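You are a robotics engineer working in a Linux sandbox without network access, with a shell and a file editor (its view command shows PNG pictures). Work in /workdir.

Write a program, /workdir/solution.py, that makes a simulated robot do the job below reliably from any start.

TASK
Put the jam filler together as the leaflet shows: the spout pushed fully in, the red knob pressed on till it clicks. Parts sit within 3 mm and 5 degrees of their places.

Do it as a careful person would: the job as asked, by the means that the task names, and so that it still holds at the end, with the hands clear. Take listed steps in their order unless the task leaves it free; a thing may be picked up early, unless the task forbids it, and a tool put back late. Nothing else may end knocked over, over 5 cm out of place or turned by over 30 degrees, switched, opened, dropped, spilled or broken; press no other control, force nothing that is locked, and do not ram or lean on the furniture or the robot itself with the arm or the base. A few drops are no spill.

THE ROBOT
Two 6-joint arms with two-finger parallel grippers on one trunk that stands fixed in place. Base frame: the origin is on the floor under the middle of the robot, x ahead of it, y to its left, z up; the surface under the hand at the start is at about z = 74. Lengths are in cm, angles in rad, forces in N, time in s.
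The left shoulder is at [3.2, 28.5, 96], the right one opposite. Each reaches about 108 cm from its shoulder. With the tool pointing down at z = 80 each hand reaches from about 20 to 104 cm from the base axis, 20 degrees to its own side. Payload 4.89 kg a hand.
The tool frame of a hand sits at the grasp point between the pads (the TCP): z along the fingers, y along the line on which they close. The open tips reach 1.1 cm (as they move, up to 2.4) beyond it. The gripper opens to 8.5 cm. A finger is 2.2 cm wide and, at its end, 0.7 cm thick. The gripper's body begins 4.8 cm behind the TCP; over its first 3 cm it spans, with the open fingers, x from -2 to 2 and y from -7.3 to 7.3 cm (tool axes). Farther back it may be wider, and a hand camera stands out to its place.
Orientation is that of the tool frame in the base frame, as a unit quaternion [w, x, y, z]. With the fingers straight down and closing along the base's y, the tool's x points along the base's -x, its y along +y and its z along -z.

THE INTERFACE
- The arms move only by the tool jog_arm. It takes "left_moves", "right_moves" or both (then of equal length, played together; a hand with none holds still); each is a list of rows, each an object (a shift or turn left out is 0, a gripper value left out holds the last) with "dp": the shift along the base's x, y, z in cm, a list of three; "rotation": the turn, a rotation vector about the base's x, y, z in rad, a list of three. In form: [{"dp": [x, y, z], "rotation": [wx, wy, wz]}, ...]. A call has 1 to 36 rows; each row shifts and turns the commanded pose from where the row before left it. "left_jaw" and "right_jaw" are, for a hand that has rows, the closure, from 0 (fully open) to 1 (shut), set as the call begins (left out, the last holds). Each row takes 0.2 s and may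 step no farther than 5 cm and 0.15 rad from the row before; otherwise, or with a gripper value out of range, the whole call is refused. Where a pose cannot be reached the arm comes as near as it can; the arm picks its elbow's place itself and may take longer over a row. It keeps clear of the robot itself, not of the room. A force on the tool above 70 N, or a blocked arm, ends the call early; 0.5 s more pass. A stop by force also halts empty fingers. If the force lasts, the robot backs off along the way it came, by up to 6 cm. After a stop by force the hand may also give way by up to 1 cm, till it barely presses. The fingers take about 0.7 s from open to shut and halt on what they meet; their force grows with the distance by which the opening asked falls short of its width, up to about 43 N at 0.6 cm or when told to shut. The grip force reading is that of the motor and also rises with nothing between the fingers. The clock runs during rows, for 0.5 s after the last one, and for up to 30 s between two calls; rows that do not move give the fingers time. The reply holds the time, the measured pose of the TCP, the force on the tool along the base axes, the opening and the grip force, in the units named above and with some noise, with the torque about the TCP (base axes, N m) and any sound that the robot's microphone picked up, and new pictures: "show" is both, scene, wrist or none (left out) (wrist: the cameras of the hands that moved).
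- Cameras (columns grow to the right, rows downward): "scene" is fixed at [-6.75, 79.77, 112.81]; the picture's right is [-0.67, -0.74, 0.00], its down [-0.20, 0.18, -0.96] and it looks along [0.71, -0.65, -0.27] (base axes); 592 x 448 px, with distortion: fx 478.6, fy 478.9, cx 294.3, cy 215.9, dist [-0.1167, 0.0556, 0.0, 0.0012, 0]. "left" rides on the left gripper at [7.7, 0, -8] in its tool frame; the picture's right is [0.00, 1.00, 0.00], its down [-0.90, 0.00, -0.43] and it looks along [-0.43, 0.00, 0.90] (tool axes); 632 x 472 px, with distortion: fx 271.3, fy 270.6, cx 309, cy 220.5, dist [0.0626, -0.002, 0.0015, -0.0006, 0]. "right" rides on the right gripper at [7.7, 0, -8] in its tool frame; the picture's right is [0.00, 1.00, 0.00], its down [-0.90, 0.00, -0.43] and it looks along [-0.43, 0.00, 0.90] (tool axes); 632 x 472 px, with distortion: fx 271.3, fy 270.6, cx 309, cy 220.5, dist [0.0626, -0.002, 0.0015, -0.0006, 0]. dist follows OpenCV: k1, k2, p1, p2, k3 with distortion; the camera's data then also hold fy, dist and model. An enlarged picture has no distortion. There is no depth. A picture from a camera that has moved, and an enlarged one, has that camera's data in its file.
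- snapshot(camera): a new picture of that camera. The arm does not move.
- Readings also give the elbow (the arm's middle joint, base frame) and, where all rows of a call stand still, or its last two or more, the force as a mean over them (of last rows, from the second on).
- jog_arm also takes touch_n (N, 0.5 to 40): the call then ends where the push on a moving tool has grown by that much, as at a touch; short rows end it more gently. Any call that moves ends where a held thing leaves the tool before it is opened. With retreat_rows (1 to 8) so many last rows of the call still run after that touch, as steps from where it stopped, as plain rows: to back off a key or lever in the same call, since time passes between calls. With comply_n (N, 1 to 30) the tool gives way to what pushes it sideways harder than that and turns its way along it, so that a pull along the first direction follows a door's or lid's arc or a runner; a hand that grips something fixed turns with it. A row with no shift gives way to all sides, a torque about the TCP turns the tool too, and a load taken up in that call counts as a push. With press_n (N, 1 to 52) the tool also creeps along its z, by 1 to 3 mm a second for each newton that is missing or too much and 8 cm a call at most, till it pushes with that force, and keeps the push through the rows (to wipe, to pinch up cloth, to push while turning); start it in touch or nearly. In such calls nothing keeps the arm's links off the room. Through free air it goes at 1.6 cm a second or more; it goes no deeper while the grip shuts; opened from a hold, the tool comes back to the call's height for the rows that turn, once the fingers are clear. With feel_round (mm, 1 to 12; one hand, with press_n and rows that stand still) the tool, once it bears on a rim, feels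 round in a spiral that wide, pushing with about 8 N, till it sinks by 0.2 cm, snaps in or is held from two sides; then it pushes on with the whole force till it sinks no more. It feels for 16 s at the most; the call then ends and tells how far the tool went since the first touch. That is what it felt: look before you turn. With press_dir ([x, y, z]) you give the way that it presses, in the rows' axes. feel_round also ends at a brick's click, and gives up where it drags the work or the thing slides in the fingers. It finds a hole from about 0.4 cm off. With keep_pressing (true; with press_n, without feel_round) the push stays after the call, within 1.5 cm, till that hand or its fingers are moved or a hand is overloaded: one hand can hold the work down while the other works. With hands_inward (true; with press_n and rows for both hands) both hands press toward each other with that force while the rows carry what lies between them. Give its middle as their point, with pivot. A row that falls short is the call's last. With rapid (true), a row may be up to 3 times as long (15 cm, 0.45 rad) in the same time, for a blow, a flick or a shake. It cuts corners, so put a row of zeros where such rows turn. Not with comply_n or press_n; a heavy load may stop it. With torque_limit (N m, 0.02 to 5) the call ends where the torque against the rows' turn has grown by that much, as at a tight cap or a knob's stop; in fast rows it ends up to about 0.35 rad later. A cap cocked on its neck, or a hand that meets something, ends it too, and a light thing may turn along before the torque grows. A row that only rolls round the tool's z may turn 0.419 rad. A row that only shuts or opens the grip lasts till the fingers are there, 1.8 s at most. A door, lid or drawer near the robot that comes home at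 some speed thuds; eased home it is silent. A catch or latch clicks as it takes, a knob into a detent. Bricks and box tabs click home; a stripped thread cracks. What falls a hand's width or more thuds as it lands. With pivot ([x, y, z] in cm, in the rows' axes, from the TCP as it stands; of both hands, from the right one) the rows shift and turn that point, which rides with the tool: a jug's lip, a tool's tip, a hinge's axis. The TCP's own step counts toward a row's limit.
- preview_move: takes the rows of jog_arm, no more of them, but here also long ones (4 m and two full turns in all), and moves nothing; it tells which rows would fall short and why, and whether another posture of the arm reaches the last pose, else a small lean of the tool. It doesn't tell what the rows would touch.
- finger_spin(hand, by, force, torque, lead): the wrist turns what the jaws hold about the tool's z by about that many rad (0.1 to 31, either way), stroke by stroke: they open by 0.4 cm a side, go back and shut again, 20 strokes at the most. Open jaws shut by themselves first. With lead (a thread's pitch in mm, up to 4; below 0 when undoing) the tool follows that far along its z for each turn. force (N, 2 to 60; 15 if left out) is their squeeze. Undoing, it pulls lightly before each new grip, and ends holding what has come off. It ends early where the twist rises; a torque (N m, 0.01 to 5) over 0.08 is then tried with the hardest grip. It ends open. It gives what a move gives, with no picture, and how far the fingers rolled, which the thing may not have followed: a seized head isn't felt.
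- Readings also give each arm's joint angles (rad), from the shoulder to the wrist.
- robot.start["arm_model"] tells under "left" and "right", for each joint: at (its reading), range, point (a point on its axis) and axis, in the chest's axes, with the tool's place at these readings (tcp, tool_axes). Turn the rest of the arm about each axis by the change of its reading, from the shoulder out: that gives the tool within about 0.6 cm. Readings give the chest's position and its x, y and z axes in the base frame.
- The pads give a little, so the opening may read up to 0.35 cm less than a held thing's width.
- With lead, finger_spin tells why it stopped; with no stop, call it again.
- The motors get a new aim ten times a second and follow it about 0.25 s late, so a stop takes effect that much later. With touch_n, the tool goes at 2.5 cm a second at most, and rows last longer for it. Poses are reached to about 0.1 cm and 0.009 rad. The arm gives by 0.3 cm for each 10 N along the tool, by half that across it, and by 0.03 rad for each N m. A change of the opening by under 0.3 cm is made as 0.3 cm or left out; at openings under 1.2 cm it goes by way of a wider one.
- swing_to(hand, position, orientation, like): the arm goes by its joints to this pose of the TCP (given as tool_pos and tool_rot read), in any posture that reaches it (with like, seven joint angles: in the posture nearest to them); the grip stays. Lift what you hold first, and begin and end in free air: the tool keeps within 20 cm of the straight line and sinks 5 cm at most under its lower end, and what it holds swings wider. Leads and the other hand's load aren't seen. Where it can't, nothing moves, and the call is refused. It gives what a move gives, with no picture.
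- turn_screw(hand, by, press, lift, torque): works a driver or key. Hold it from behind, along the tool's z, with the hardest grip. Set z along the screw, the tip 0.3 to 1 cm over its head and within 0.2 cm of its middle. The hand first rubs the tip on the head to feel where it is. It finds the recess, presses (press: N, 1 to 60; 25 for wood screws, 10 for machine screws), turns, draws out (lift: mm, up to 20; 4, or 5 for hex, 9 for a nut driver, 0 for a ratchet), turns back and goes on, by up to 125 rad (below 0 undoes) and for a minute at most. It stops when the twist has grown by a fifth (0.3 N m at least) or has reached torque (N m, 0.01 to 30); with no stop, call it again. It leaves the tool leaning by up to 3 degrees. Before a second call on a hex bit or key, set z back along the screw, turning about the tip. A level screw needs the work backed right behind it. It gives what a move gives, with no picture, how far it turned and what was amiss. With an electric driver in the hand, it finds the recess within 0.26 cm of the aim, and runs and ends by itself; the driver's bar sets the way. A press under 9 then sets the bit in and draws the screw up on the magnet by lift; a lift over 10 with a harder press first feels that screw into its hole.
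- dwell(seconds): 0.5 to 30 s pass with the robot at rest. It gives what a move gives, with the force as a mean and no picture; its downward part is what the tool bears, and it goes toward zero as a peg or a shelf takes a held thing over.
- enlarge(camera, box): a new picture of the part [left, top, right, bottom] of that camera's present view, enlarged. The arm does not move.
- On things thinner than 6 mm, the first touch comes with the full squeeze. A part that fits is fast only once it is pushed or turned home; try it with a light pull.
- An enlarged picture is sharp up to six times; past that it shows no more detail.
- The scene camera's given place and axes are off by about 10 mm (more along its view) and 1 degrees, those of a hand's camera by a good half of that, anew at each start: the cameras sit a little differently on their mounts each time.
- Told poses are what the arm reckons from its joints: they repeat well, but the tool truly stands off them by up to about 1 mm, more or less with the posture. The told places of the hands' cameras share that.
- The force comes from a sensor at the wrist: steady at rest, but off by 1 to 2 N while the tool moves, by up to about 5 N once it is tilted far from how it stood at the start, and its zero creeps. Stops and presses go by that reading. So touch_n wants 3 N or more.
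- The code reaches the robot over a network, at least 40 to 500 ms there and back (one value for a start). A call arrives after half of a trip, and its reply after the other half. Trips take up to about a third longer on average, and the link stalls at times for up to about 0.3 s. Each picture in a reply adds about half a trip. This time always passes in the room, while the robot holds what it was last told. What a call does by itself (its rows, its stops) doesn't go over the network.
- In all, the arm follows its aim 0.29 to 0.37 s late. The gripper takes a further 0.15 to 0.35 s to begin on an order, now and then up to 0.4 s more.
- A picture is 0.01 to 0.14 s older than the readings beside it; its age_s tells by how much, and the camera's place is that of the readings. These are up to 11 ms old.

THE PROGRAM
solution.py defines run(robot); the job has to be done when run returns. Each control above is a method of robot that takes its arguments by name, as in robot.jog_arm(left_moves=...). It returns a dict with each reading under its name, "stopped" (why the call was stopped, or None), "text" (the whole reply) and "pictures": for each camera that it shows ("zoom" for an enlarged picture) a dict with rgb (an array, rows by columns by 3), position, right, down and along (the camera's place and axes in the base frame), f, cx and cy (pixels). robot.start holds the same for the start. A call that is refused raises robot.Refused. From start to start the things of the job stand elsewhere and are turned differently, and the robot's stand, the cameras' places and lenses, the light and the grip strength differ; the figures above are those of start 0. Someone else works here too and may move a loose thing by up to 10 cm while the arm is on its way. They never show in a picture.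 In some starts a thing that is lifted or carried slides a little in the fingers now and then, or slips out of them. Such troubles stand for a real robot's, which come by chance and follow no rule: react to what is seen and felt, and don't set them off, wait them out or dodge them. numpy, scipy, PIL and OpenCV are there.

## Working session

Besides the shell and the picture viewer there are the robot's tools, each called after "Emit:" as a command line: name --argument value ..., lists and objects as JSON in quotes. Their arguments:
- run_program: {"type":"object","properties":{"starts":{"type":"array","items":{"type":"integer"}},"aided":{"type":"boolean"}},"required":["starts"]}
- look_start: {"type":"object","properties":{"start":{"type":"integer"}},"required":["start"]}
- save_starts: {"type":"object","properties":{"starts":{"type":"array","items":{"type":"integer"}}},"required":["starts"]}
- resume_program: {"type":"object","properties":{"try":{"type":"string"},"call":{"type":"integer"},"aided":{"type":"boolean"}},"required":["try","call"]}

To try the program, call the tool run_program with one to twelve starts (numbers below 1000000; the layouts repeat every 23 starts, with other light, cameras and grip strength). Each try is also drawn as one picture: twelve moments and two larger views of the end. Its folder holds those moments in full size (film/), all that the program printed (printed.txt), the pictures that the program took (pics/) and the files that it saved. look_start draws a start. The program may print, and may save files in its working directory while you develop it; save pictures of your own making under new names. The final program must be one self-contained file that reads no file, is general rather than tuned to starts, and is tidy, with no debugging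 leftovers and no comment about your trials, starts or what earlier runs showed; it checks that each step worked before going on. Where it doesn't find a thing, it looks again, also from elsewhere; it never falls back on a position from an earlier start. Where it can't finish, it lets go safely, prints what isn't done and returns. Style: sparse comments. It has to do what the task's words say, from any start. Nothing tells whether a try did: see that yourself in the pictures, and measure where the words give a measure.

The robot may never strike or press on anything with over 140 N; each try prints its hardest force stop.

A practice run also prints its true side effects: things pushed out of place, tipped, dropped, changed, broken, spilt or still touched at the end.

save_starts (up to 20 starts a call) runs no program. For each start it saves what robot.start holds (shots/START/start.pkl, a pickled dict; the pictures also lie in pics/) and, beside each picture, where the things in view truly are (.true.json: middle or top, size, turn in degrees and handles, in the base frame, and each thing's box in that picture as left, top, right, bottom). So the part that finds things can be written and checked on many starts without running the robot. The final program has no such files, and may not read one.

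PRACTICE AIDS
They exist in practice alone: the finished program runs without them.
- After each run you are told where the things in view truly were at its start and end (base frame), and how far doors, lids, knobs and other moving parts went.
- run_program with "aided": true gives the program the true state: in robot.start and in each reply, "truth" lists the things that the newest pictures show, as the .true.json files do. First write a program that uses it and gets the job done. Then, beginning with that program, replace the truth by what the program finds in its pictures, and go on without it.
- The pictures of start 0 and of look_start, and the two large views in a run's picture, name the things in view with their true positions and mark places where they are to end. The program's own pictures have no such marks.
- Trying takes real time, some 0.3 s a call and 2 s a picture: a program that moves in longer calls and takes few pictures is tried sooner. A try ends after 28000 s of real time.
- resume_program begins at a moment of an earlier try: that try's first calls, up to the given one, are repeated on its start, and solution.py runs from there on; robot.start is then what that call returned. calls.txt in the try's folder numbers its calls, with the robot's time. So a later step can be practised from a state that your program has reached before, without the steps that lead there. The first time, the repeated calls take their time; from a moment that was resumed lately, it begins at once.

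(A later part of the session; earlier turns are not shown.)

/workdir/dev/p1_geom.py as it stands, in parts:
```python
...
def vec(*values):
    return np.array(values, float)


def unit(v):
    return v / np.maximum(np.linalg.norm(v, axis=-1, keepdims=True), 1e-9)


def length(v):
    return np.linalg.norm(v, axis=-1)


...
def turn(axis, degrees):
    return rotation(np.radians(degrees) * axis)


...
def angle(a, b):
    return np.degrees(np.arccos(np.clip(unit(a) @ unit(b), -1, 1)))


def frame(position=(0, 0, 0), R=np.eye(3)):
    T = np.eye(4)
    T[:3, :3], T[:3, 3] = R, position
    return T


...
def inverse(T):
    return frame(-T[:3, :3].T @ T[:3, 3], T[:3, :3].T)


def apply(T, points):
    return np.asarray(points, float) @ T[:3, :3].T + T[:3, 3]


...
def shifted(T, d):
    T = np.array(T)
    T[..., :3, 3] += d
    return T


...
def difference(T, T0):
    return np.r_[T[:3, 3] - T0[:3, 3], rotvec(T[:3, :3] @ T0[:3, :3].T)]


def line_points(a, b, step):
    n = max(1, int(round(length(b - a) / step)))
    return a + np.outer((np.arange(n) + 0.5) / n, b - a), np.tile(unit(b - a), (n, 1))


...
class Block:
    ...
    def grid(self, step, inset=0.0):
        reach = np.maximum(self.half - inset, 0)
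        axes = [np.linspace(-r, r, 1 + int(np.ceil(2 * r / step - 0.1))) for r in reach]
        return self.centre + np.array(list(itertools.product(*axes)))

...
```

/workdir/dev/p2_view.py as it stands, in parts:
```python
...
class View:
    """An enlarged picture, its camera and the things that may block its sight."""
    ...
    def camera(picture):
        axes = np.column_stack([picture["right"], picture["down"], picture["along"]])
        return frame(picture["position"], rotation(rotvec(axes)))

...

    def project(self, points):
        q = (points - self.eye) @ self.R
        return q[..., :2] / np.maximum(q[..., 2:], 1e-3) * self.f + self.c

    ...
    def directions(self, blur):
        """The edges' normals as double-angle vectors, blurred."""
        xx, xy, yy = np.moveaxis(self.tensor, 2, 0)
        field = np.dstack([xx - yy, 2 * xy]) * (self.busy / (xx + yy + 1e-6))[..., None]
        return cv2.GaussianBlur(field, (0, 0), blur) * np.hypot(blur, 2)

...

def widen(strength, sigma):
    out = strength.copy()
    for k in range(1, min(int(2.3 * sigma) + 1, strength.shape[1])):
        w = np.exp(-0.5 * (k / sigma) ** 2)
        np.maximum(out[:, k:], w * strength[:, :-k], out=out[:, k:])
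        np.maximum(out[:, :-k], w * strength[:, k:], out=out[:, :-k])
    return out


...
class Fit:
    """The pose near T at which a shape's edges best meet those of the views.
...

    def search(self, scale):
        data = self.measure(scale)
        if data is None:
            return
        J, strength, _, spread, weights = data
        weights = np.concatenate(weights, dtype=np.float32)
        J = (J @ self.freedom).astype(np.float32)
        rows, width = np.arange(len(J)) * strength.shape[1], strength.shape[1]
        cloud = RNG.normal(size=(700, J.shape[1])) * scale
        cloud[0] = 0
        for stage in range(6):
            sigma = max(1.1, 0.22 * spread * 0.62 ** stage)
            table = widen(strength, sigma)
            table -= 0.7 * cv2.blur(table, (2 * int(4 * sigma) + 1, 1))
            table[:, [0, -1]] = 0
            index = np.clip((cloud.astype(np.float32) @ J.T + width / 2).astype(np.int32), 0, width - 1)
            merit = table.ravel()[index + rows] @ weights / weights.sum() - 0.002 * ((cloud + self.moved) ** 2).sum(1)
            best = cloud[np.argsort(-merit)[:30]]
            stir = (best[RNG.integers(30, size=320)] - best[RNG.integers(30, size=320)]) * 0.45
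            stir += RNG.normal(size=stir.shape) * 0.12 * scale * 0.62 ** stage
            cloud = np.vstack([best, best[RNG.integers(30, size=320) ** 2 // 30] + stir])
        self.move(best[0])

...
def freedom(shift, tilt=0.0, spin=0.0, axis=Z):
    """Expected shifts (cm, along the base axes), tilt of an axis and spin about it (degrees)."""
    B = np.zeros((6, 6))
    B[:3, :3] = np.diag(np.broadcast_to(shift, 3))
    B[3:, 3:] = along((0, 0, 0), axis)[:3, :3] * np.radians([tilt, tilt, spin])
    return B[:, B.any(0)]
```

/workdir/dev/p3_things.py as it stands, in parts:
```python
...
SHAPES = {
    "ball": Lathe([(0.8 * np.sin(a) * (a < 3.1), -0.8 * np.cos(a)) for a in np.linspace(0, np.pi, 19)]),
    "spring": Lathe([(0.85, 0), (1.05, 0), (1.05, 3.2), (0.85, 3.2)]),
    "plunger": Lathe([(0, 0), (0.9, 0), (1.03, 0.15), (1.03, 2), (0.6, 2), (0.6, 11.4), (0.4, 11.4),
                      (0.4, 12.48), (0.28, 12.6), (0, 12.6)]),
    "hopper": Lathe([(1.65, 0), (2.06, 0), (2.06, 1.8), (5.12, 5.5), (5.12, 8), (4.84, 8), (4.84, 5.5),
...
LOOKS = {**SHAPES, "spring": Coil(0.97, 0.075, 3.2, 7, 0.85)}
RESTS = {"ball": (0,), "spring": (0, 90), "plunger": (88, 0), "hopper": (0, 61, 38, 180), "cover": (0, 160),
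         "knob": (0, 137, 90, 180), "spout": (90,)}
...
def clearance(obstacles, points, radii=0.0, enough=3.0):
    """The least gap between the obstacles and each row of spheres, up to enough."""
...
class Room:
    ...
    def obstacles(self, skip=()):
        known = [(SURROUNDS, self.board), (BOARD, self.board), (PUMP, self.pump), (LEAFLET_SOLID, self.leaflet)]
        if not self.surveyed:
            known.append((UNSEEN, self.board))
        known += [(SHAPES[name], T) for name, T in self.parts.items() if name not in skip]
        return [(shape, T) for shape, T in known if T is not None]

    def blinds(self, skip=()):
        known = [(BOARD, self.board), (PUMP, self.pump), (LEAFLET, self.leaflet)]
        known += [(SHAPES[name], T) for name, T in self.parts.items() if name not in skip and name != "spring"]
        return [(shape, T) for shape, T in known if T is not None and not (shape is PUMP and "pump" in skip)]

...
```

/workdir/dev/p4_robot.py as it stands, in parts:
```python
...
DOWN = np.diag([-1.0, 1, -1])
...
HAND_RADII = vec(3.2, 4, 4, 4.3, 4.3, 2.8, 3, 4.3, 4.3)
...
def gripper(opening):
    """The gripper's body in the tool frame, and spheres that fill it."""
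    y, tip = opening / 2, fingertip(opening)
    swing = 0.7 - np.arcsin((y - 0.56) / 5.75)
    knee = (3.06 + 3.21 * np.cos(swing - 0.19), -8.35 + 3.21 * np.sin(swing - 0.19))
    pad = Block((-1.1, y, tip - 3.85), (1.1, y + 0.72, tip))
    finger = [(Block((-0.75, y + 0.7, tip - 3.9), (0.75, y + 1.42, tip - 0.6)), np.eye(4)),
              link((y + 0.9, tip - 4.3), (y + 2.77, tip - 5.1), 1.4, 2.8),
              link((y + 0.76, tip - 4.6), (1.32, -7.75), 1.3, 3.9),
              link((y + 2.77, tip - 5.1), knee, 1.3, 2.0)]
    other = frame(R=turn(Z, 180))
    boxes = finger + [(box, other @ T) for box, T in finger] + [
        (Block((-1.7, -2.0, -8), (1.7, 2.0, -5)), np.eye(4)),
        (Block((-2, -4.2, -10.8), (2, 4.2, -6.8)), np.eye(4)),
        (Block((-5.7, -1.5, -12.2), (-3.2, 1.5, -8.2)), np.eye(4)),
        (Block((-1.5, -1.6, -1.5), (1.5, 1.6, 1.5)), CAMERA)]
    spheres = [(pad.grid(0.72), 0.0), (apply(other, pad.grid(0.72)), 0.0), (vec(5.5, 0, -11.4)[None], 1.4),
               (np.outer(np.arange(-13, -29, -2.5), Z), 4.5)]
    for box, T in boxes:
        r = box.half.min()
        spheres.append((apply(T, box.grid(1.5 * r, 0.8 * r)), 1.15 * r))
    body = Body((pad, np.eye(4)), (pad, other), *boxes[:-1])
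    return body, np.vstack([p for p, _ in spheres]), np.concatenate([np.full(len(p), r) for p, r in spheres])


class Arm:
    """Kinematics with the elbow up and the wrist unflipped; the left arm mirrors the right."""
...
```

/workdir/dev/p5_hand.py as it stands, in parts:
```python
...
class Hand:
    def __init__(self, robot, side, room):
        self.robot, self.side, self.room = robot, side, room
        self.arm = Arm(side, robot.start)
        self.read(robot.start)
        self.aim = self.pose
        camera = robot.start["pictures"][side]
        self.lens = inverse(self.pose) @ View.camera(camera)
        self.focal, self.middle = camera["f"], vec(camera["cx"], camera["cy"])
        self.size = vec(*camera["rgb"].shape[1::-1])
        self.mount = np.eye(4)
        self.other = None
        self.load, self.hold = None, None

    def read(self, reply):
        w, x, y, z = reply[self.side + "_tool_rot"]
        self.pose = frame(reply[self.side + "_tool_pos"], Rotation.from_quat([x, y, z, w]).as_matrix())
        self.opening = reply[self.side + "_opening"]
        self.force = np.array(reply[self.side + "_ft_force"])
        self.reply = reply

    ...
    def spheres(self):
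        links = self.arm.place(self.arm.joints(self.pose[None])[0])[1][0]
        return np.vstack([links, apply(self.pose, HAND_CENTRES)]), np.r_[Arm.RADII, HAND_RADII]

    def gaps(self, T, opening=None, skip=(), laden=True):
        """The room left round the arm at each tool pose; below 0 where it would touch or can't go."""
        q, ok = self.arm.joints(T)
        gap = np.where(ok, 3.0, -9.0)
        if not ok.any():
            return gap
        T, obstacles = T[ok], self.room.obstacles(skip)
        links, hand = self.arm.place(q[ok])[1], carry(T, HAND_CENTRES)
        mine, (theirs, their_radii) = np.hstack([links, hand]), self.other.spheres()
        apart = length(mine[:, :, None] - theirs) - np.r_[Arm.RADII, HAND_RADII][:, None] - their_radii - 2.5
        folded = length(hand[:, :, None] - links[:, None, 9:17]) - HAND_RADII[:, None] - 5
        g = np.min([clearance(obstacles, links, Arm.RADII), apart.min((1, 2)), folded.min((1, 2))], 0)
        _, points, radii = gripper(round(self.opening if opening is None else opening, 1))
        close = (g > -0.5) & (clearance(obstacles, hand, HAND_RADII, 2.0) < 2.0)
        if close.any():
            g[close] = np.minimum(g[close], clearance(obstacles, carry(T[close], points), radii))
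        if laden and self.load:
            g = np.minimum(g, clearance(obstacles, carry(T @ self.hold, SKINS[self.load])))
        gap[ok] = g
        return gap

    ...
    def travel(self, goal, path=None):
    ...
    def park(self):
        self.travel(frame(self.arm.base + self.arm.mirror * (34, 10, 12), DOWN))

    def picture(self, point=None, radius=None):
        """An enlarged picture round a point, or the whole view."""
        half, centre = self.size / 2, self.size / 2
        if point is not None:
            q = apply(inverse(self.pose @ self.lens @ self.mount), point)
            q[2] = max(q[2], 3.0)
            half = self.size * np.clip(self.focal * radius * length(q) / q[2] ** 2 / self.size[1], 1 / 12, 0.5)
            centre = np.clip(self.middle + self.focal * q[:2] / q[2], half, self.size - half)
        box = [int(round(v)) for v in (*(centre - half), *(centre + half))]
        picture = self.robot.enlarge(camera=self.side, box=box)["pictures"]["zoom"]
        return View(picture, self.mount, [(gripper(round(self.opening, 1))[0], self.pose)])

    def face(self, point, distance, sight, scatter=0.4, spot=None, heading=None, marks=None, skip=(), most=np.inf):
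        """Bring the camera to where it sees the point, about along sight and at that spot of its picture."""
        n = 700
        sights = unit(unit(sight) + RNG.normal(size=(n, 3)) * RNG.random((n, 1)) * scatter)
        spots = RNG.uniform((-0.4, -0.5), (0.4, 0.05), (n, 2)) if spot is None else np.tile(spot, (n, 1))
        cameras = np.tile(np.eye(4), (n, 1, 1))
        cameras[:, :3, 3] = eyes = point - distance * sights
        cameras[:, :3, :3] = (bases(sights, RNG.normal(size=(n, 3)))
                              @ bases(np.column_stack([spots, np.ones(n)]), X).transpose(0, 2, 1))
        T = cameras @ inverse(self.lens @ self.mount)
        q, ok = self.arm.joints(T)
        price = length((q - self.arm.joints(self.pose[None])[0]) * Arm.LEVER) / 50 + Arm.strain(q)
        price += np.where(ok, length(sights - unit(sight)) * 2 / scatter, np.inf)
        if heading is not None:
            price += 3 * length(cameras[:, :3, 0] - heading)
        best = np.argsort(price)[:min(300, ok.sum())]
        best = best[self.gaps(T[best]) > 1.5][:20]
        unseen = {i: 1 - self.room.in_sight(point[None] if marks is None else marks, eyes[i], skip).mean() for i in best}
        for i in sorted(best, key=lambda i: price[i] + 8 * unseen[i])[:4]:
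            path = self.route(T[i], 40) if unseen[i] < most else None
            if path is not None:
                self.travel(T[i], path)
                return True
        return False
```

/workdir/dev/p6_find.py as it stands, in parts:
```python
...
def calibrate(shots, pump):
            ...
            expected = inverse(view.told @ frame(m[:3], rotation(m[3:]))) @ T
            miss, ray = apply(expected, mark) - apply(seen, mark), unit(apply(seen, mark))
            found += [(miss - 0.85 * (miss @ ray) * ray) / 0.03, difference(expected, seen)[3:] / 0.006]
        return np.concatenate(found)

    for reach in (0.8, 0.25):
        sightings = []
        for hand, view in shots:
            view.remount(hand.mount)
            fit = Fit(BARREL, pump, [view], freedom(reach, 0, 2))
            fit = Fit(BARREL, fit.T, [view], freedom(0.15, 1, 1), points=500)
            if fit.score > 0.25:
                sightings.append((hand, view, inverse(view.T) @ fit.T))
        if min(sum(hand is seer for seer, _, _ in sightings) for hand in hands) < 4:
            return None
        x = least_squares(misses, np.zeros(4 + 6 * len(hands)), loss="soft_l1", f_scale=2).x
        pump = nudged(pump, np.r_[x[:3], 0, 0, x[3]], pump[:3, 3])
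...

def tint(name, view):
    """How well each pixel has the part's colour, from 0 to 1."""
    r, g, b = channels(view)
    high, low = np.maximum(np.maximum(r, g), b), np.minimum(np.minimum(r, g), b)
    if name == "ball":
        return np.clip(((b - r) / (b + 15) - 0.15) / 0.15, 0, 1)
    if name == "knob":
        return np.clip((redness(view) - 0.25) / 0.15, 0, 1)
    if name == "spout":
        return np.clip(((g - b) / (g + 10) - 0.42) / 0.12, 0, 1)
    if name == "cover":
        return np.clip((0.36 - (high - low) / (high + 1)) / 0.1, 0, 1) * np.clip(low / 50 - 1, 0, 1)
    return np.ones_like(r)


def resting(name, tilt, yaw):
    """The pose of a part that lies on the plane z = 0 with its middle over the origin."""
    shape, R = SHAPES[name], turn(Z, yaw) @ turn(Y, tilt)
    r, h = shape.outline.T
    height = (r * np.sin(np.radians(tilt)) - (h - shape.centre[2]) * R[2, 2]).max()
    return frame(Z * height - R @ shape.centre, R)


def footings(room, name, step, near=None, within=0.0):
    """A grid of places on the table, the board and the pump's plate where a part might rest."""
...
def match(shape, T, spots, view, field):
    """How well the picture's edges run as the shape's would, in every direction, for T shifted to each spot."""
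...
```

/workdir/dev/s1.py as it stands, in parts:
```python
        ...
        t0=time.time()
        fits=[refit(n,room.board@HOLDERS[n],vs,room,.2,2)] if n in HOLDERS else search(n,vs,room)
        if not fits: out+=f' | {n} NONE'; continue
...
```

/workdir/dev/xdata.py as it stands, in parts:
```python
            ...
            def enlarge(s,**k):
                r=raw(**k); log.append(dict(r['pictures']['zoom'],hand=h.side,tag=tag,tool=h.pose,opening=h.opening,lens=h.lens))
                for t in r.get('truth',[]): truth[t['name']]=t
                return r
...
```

View /tmp/a.png

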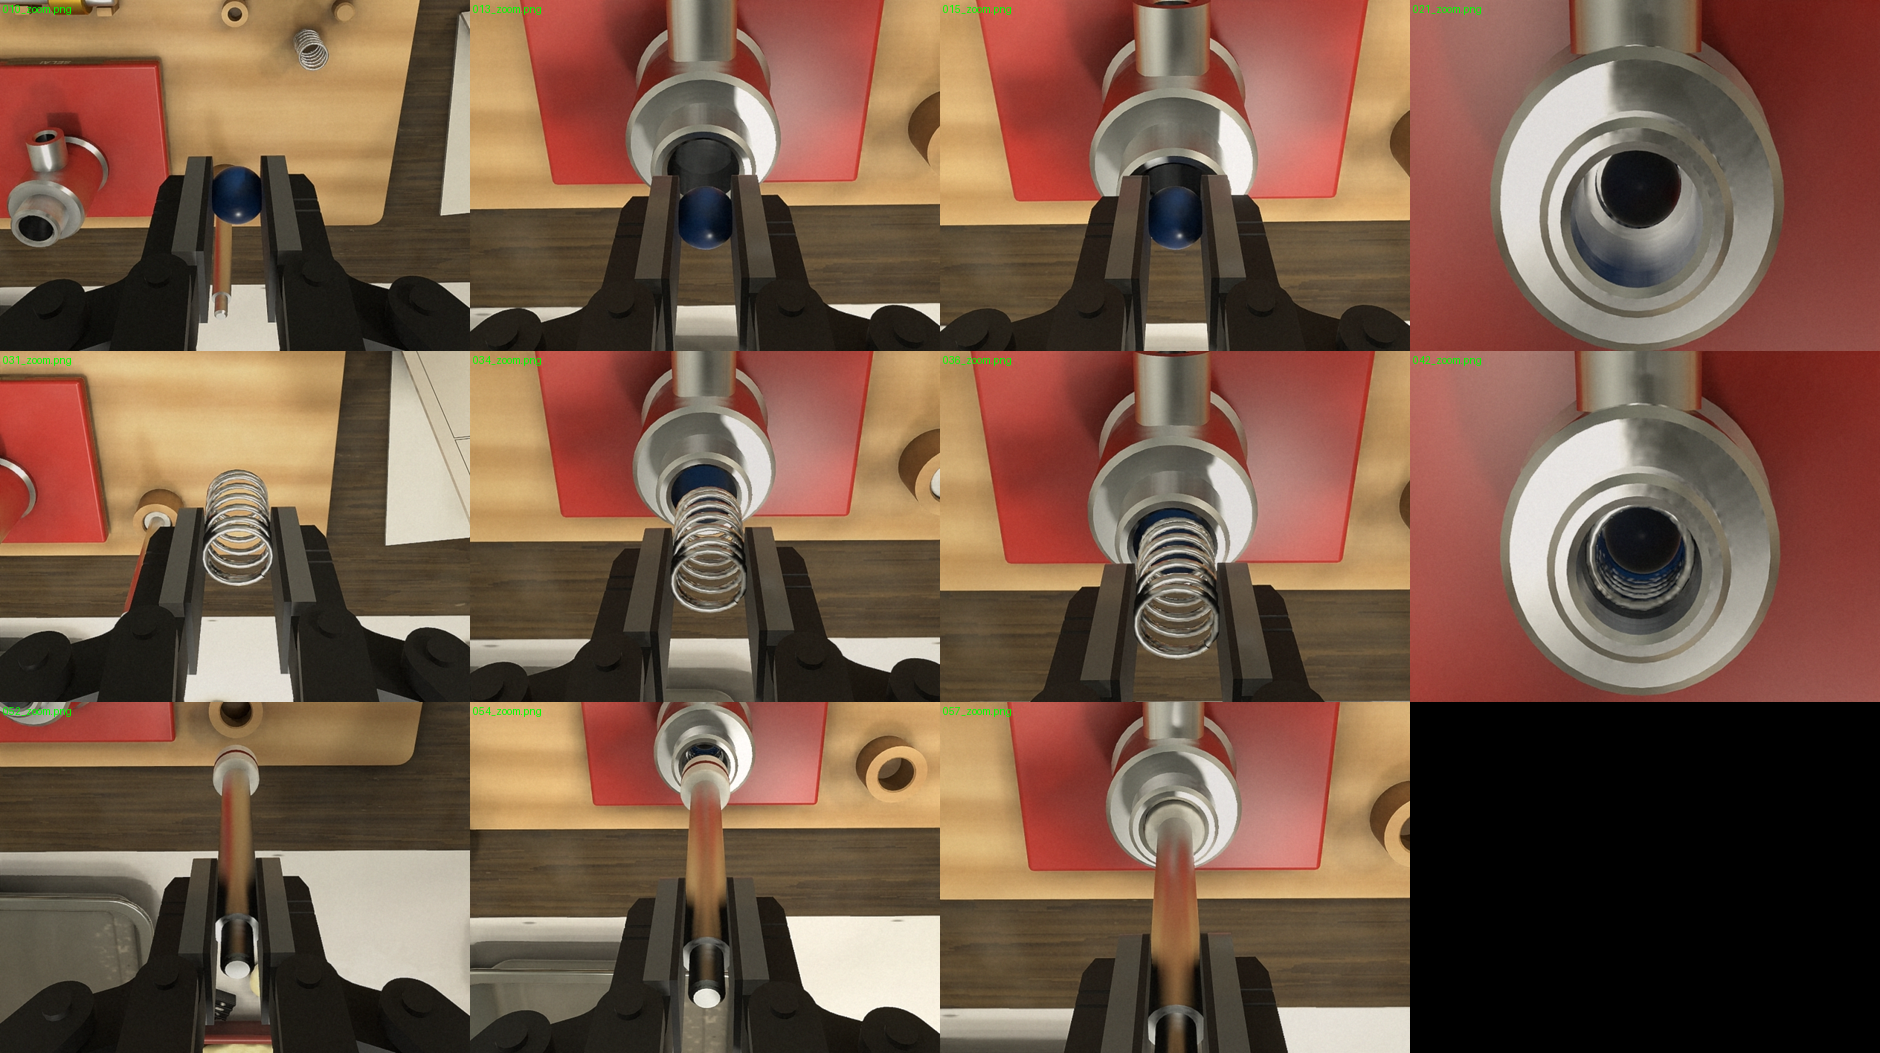

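```bash
cd /workdir/dev; python3 - <<'E'
s=open('p1_geom.py').read()
s=s.replace('''def line_points(''','''def motion(A, B):
    """The least motion that takes A's origin and z axis to B's."""
    R = turn(unit(np.cross(A[:3, 2], B[:3, 2])), angle(A[:3, 2], B[:3, 2]))
    return frame(B[:3, 3] - R @ A[:3, 3], R)


def line_points(''')
open('p1_geom.py','w').write(s)

s=open('p2_view.py').read()
s=s.replace('''    def project(self, points):''','''    def slide(self, d):
        self.T = shifted(self.T, d)
        self.eye, self.blinds = self.T[:3, 3], [(shape, shifted(T, d)) for shape, T in self.blinds]

    def project(self, points):''')
s=s.replace('''def widen(strength, sigma):''','''class Camera:
    """A camera on a carrier; mount is how it truly sits, as against what the robot tells."""

    def __init__(self, robot, name, carrier):
        picture = robot.start["pictures"][name]
        self.robot, self.name = robot, name
        self.lens, self.mount = inverse(carrier) @ View.camera(picture), np.eye(4)
        self.focal, self.middle = picture["f"], vec(picture["cx"], picture["cy"])
        self.size = vec(*picture["rgb"].shape[1::-1])

    def picture(self, carrier, blinds, point=None, radius=None):
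        """An enlarged picture round a point, or the whole view."""
        half, centre = self.size / 2, self.size / 2
        if point is not None:
            q = apply(inverse(carrier @ self.lens @ self.mount), point)
            q[2] = max(q[2], 3.0)
            half = self.size * np.clip(self.focal * radius * length(q) / q[2] ** 2 / self.size[1], 1 / 12, 0.5)
            centre = np.clip(self.middle + self.focal * q[:2] / q[2], half, self.size - half)
        box = [int(round(v)) for v in (*(centre - half), *(centre + half))]
        return View(self.robot.enlarge(camera=self.name, box=box)["pictures"]["zoom"], self.mount, blinds)


def widen(strength, sigma):''')
open('p2_view.py','w').write(s)

s=open('p4_robot.py').read()
s=s.replace("spheres.append((apply(T, box.grid(1.5 * r, 0.8 * r)), 1.15 * r))","spheres.append((apply(T, box.grid(1.5 * r, 0.8 * r)), 1.15 * r + 0.25))")
s=s.replace("spheres = [(pad.grid(0.72), 0.0), (apply(other, pad.grid(0.72)), 0.0), (vec(5.5, 0, -11.4)[None], 1.4),","spheres = [(pad.grid(0.72), 0.0), (apply(other, pad.grid(0.72)), 0.0), (vec(5.5, 0, -11.4)[None], 1.7),")
s=s.replace("(np.outer(np.arange(-13, -29, -2.5), Z), 4.5)]","(np.outer(np.arange(-13, -29, -2.5), Z), 4.9)]")
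open('p4_robot.py','w').write(s)

s=open('p5_hand.py').read()
a=s.index('        camera = robot.start["pictures"][side]'); b=s.index('        self.other = None')
s=s[:a]+'        self.camera = Camera(robot, side, self.pose)\n'+s[b:]
a=s.index('    def picture(self'); b=s.index('    def face(')
s=s[:a]+'''    def blind(self):
        return gripper(round(self.opening, 1))[0], self.pose

    def picture(self, point=None, radius=None):
        return self.camera.picture(self.pose, [self.blind()], point, radius)

'''+s[b:]
s=s.replace("T = cameras @ inverse(self.lens @ self.mount)","T = cameras @ inverse(self.camera.lens @ self.camera.mount)")
s=s.replace('''    def gaps(self, T, opening=None, skip=(), laden=True):
        """The room left round the arm at each tool pose; below 0 where it would touch or can't go."""''','''    def gaps(self, T, opening=None, skip=(), alone=False):
        """The room left round the arm at each tool pose; below 0 where it would touch or can't go.

        With alone, its load and the other arm are left out.
        """''')
s=s.replace('''        mine, (theirs, their_radii) = np.hstack([links, hand]), self.other.spheres()
        apart = length(mine[:, :, None] - theirs) - np.r_[Arm.RADII, HAND_RADII][:, None] - their_radii - 2.5
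        folded = length(hand[:, :, None] - links[:, None, 9:17]) - HAND_RADII[:, None] - 5
        g = np.min([clearance(obstacles, links, Arm.RADII), apart.min((1, 2)), folded.min((1, 2))], 0)
''','''        folded = length(hand[:, :, None] - links[:, None, 9:17]) - HAND_RADII[:, None] - 5
        g = np.minimum(clearance(obstacles, links, Arm.RADII), folded.min((1, 2)))
        if not alone:
            theirs, radii = self.other.spheres()
            apart = length(np.hstack([links, hand])[:, :, None] - theirs) - radii[:, None] - radii - 2.5
            g = np.minimum(g, apart.min((1, 2)))
''')
s=s.replace("if laden and self.load:","if self.load and not alone:")
s=s.replace('''        self.travel(frame(self.arm.base + self.arm.mirror * (34, 10, 12), DOWN))
''','''        home = frame(self.arm.base + self.arm.mirror * (34, 10, 12), DOWN)
        if length(difference(self.pose, home)) > 1:
            self.travel(home)
''')
open('p5_hand.py','w').write(s)

s=open('p6_find.py').read()
s=s.replace("hand.mount","hand.camera.mount")
s=s.replace('''def tint(name, view):
    """How well each pixel has the part's colour, from 0 to 1."""
''','''def tint(name, view, scale):
    """How well each pixel has the part's colour, or the spring's fine lines, from 0 to 1."""
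    if name == "spring":
        disc = cv2.getStructuringElement(cv2.MORPH_ELLIPSE, (2 * int(scale / 4) + 3,) * 2)
        closed, opened = (cv2.morphologyEx(cv2.GaussianBlur(view.rgb, (0, 0), 0.6), how, disc)
                          for how in (cv2.MORPH_CLOSE, cv2.MORPH_OPEN))
        ripple = (closed - opened).max(2)
        return np.clip((ripple - 1.5 * np.median(ripple)) / 25, 0, 1)
''')
a=s.index('def search(')
s=s[:a]+'''def search(name, views, room, near=None, within=0.0, count=6, enough=np.inf):
    """Fits of a part at its most promising places and resting poses, best first."""
    shape = SHAPES[name]
    step, lift = min(0.6, 0.12 * shape.radius + 0.1), Z * max(shape.half.min(), 1.3 * (name == "spring"))
    spots = footings(room, name, step, near, within)
    spots = spots[clearance(room.obstacles(skip=(name,)), (spots + lift)[:, None]) > 0.45 * lift[2]]
    seen, colour, fields = np.zeros((len(views), len(spots)), bool), np.zeros(len(spots)), []
    for view, sees in zip(views, seen):
        view.screens = room.blinds(skip=(name,))
        sees[:] = view.sees(spots + lift)
        scale = view.scale(spots[sees].mean(0)) if sees.any() else 10
        fields.append(view.directions(0.55 * step * scale))
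        patch = int(1 + {"spout": 3, "spring": 1.5}.get(name, 1.2) * lift[2] * scale)
        column, row = view.project(spots[sees] + lift).astype(int).T
        colour[sees] += cv2.blur(tint(name, view, scale), (patch, patch))[row, column]
    colour /= seen.sum(0) + 0.3
    keep = colour > {"spout": 0.12, "spring": 0.25}.get(name, 0.35)
    spots, seen, colour = spots[keep], seen[:, keep], colour[keep]
    tiles = np.floor((spots[:, :2] - (0 if near is None else near[:2] - 7)) / 14) @ (1, 100)
    fits = []
    for tilts in (RESTS[name][:1], RESTS[name][1:]):
        yaws = np.arange(0, 180 if name == "spring" else 360, 15 if shape.radius > 4 else 30)
        poses = [resting(name, tilt, yaw) for tilt in tilts for yaw in (yaws if tilt % 180 else (0,))]
        if not poses or not len(spots) or any(fit.score > enough for fit in fits):
            break
        merit = np.zeros((len(poses), len(spots)))
        for tile, (view, sees, field) in itertools.product(np.unique(tiles), zip(views, seen, fields)):
            some = np.flatnonzero((tiles == tile) & sees)
            for T, row in zip(poses, merit) if len(some) else ():
                row[some] += match(LOOKS[name], T, spots[some], view, field)
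        merit = merit * (1 + colour) / (seen.sum(0) + 0.7) + colour * (name == "spring")
        axes = np.array([T[:3, 2] for T in poses])
        for _ in range(min(count, 2 + len(poses))):
            i, j = np.unravel_index(merit.argmax(), merit.shape)
            if merit[i, j] <= 0:
                break
            close = length(spots - spots[j]) < 1 + 0.2 * shape.radius
            fits.append(refit(name, shifted(poses[i], spots[j]), views, room, 0.4, 7))
            fits[-1].rank = fits[-1].score + 2 * colour[close].max() * (name == "spring")
            merit[:, close] *= 0.8
            merit[np.ix_(axes @ axes[i] > 0.85, close)] = 0
    return sorted(fits, key=lambda fit: -fit.rank)


def refit(name, T, views, room, shift, tilt):
    for view in views:
        view.screens = room.blinds(skip=(name,))
    return Fit(LOOKS[name], T, views, freedom(shift, tilt * (name != "ball"), 90 * (name == "spring"), T[:3, 2]))
'''
open('p6_find.py','w').write(s)
s=open('s1.py').read()
s=s.replace("search(n,vs,room)","search(n,vs,room,enough=.5)")
open('s1.py','w').write(s)
E
(python3 s1.py ../runs/017_* ../runs/018_start{48,57} > /tmp/o1 &  python3 s1.py ../runs/018_start{58,59,6*} > /tmp/o2; wait); cat /tmp/o1 /tmp/o2
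```

```text
_start1 leaf 0.53[ 0.1 -0.1] | bal 0.73 e0.1 0d | plu 0.48 e0.1 1d | spo 0.27 e0.1 1d | cov 0.76/0.18 e0.2 0d 5s | kno 0.74/0.15 e0.1 1d 8s | hop 0.64/0.13 e0.2 0d 4s | spr 0.15/0.32 e0.2 4d 12s
start10 leaf 0.55[-0.1 -0. ] | bal 0.75 e0.0 0d | plu 0.58 e0.0 0d | spo 0.24 e0.1 2d | cov 0.72/0.19 e0.0 -1d 4s | kno 0.61/0.00 e0.1 2d 8s | hop 0.65/0.14 e0.0 0d 4s | spr 0.12/0.11 e0.4 13d 12s BAD
_start3 leaf 0.66[ 0.2 -0.1] | bal 0.74 e0.2 0d | plu 0.37 e0.4 0d | spo 0.25 e0.2 -0d | cov 0.79/0.14 e0.1 0d 4s | kno 0.80/0.14 e0.2 5d 7s | hop 0.67/0.00 e0.1 0d 3s | spr 0.11/0.18 e0.2 -6d 13s
_start6 leaf 0.59[0.1 0.1] | bal 0.70 e0.1 0d | plu 0.49 e0.1 0d | spo 0.25 e0.2 0d | cov 0.73/0.22 e0.1 0d 3s | kno 0.68/0.12 e0.2 3d 8s | hop 0.67/0.12 e0.1 0d 3s | spr 0.37/0.08 e0.1 6d 10s
_start7 leaf 0.53[ 0.1 -0.1] | bal 0.74 e0.1 0d | plu 0.58 e0.1 0d | spo 0.27 e0.1 2d | cov 0.79/0.20 e0.1 0d 4s | kno 0.88/0.12 e0.2 1d 8s | hop 0.72/0.00 e0.1 0d 4s | spr 0.17/0.09 e0.3 12d 9s BAD
_start8 leaf 0.63[ 0.1 -0.1] | bal 0.68 e0.1 0d | plu 0.56 e0.2 0d | spo 0.27 e0.1 1d | cov 0.77/0.08 e0.1 0d 3s | kno 0.61/0.17 e0.1 3d 7s | hop 0.59/0.11 e0.1 -1d 27s | spr 0.23/0.08 e0.2 3d 10s
start48 leaf 0.51[ 0.1 -0.1] | bal 0.53 e0.1 0d | plu 0.52 e0.1 0d | spo 0.21 e0.1 2d | cov 0.77/0.07 e0.1 -0d 3s | kno 0.53/0.15 e0.1 10d 7s | hop 0.54/0.20 e0.1 -2d 26s | spr 0.10/0.09 e0.3 10d 13s
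start57 leaf 0.63[-0.  -0.1] | bal 0.63 e0.1 0d | plu 0.54 e0.1 0d | spo 0.25 e0.2 1d | cov 0.80/0.21 e0.1 -1d 3s | kno 0.68/0.15 e0.1 3d 6s | hop 0.74/0.13 e0.1 0d 4s | spr 0.20/0.42 e0.1 1d 10s
start58 leaf 0.61[ 0.  -0.2] | bal 0.76 e0.2 0d | plu 0.57 e0.2 0d | spo 0.23 e0.2 1d | cov 0.79/0.08 e0.0 -1d 4s | kno 0.63/0.15 e0.2 -129d 10s BAD | hop 0.50/0.16 e0.1 -1d 27s | spr 0.26/0.00 e0.2 4d 10s
start59 leaf 0.58[-0.   0.1] | bal 0.67 e0.1 0d | plu 0.44 e0.1 1d | spo 0.18 e0.2 2d | cov 0.78/0.19 e0.0 -1d 5s | kno 0.69/0.13 e0.1 6d 9s | hop 0.61/0.00 e0.1 0d 4s | spr 0.23/0.05 e0.1 2d 12s
start60 leaf 0.55[-0.1  0.1] | bal 0.70 e0.1 0d | plu 0.56 e0.1 0d | spo 0.22 e0.1 0d | cov 0.81/0.18 e0.1 0d 5s | kno 0.71/0.16 e0.1 1d 8s | hop 0.67/0.13 e0.1 0d 3s | spr 0.24/0.10 e0.1 8d 11s
start61 leaf 0.57[-0.  -0.1] | bal 0.69 e0.1 0d | plu 0.50 e0.1 0d | spo 0.26 e0.1 0d | cov 0.78/0.08 e0.1 0d 5s | kno 0.77/0.15 e0.2 11d 8s | hop 0.62/0.16 e0.2 -0d 23s | spr 0.14/0.09 e0.3 6d 9s
start62 leaf 0.56[ 0.1 -0.2] | bal 0.69 e0.1 0d | plu 0.57 e0.1 0d | spo 0.28 e0.0 1d | cov 0.80/0.19 e0.1 -0d 4s | kno 0.54/0.18 e0.0 -131d 10s BAD | hop 0.75/0.11 e0.1 0d 4s | spr 0.21/0.12 e0.1 2d 12s
start63 leaf 0.54[-0. -0.] | bal 0.66 e0.1 0d | plu 0.55 e0.1 1d | spo 0.23 e0.2 0d | cov 0.83/0.07 e0.1 0d 3s | kno 0.65/0.14 e0.2 -127d 7s BAD | hop 0.51/0.19 e0.0 -2d 24s | spr 0.19/0.07 e0.2 3d 13s
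start65 leaf 0.67[0. 0.] | bal 0.77 e0.1 0d | plu 0.63 e0.1 0d | spo 0.32 e0.1 1d | cov 0.81/0.23 e0.1 0d 5s | kno 0.73/0.12 e0.1 4d 7s | hop 0.78/0.11 e0.2 0d 4s | spr 0.28/0.12 e0.4 11d 10s
start66 leaf 0.58[-0.  0.] | bal 0.69 e0.1 0d | plu 0.57 e0.1 0d | spo 0.27 e0.1 2d | cov 0.81/0.00 e0.1 0d 3s | kno 0.67/0.14 e0.1 1d 7s | hop 0.64/0.14 e0.1 0d 19s | spr 0.10/0.09 e0.9 20d 7s BAD
start68 leaf 0.63[-0.  -0.1] | bal 0.72 e0.1 0d | plu 0.53 e0.0 0d | spo 0.25 e0.0 0d | cov 0.81/0.13 e0.1 0d 3s | kno 0.72/0.11 e0.1 4d 6s | hop 0.64/0.17 e0.1 -1d 18s | spr 0.19/0.10 e0.1 3d 8s
```

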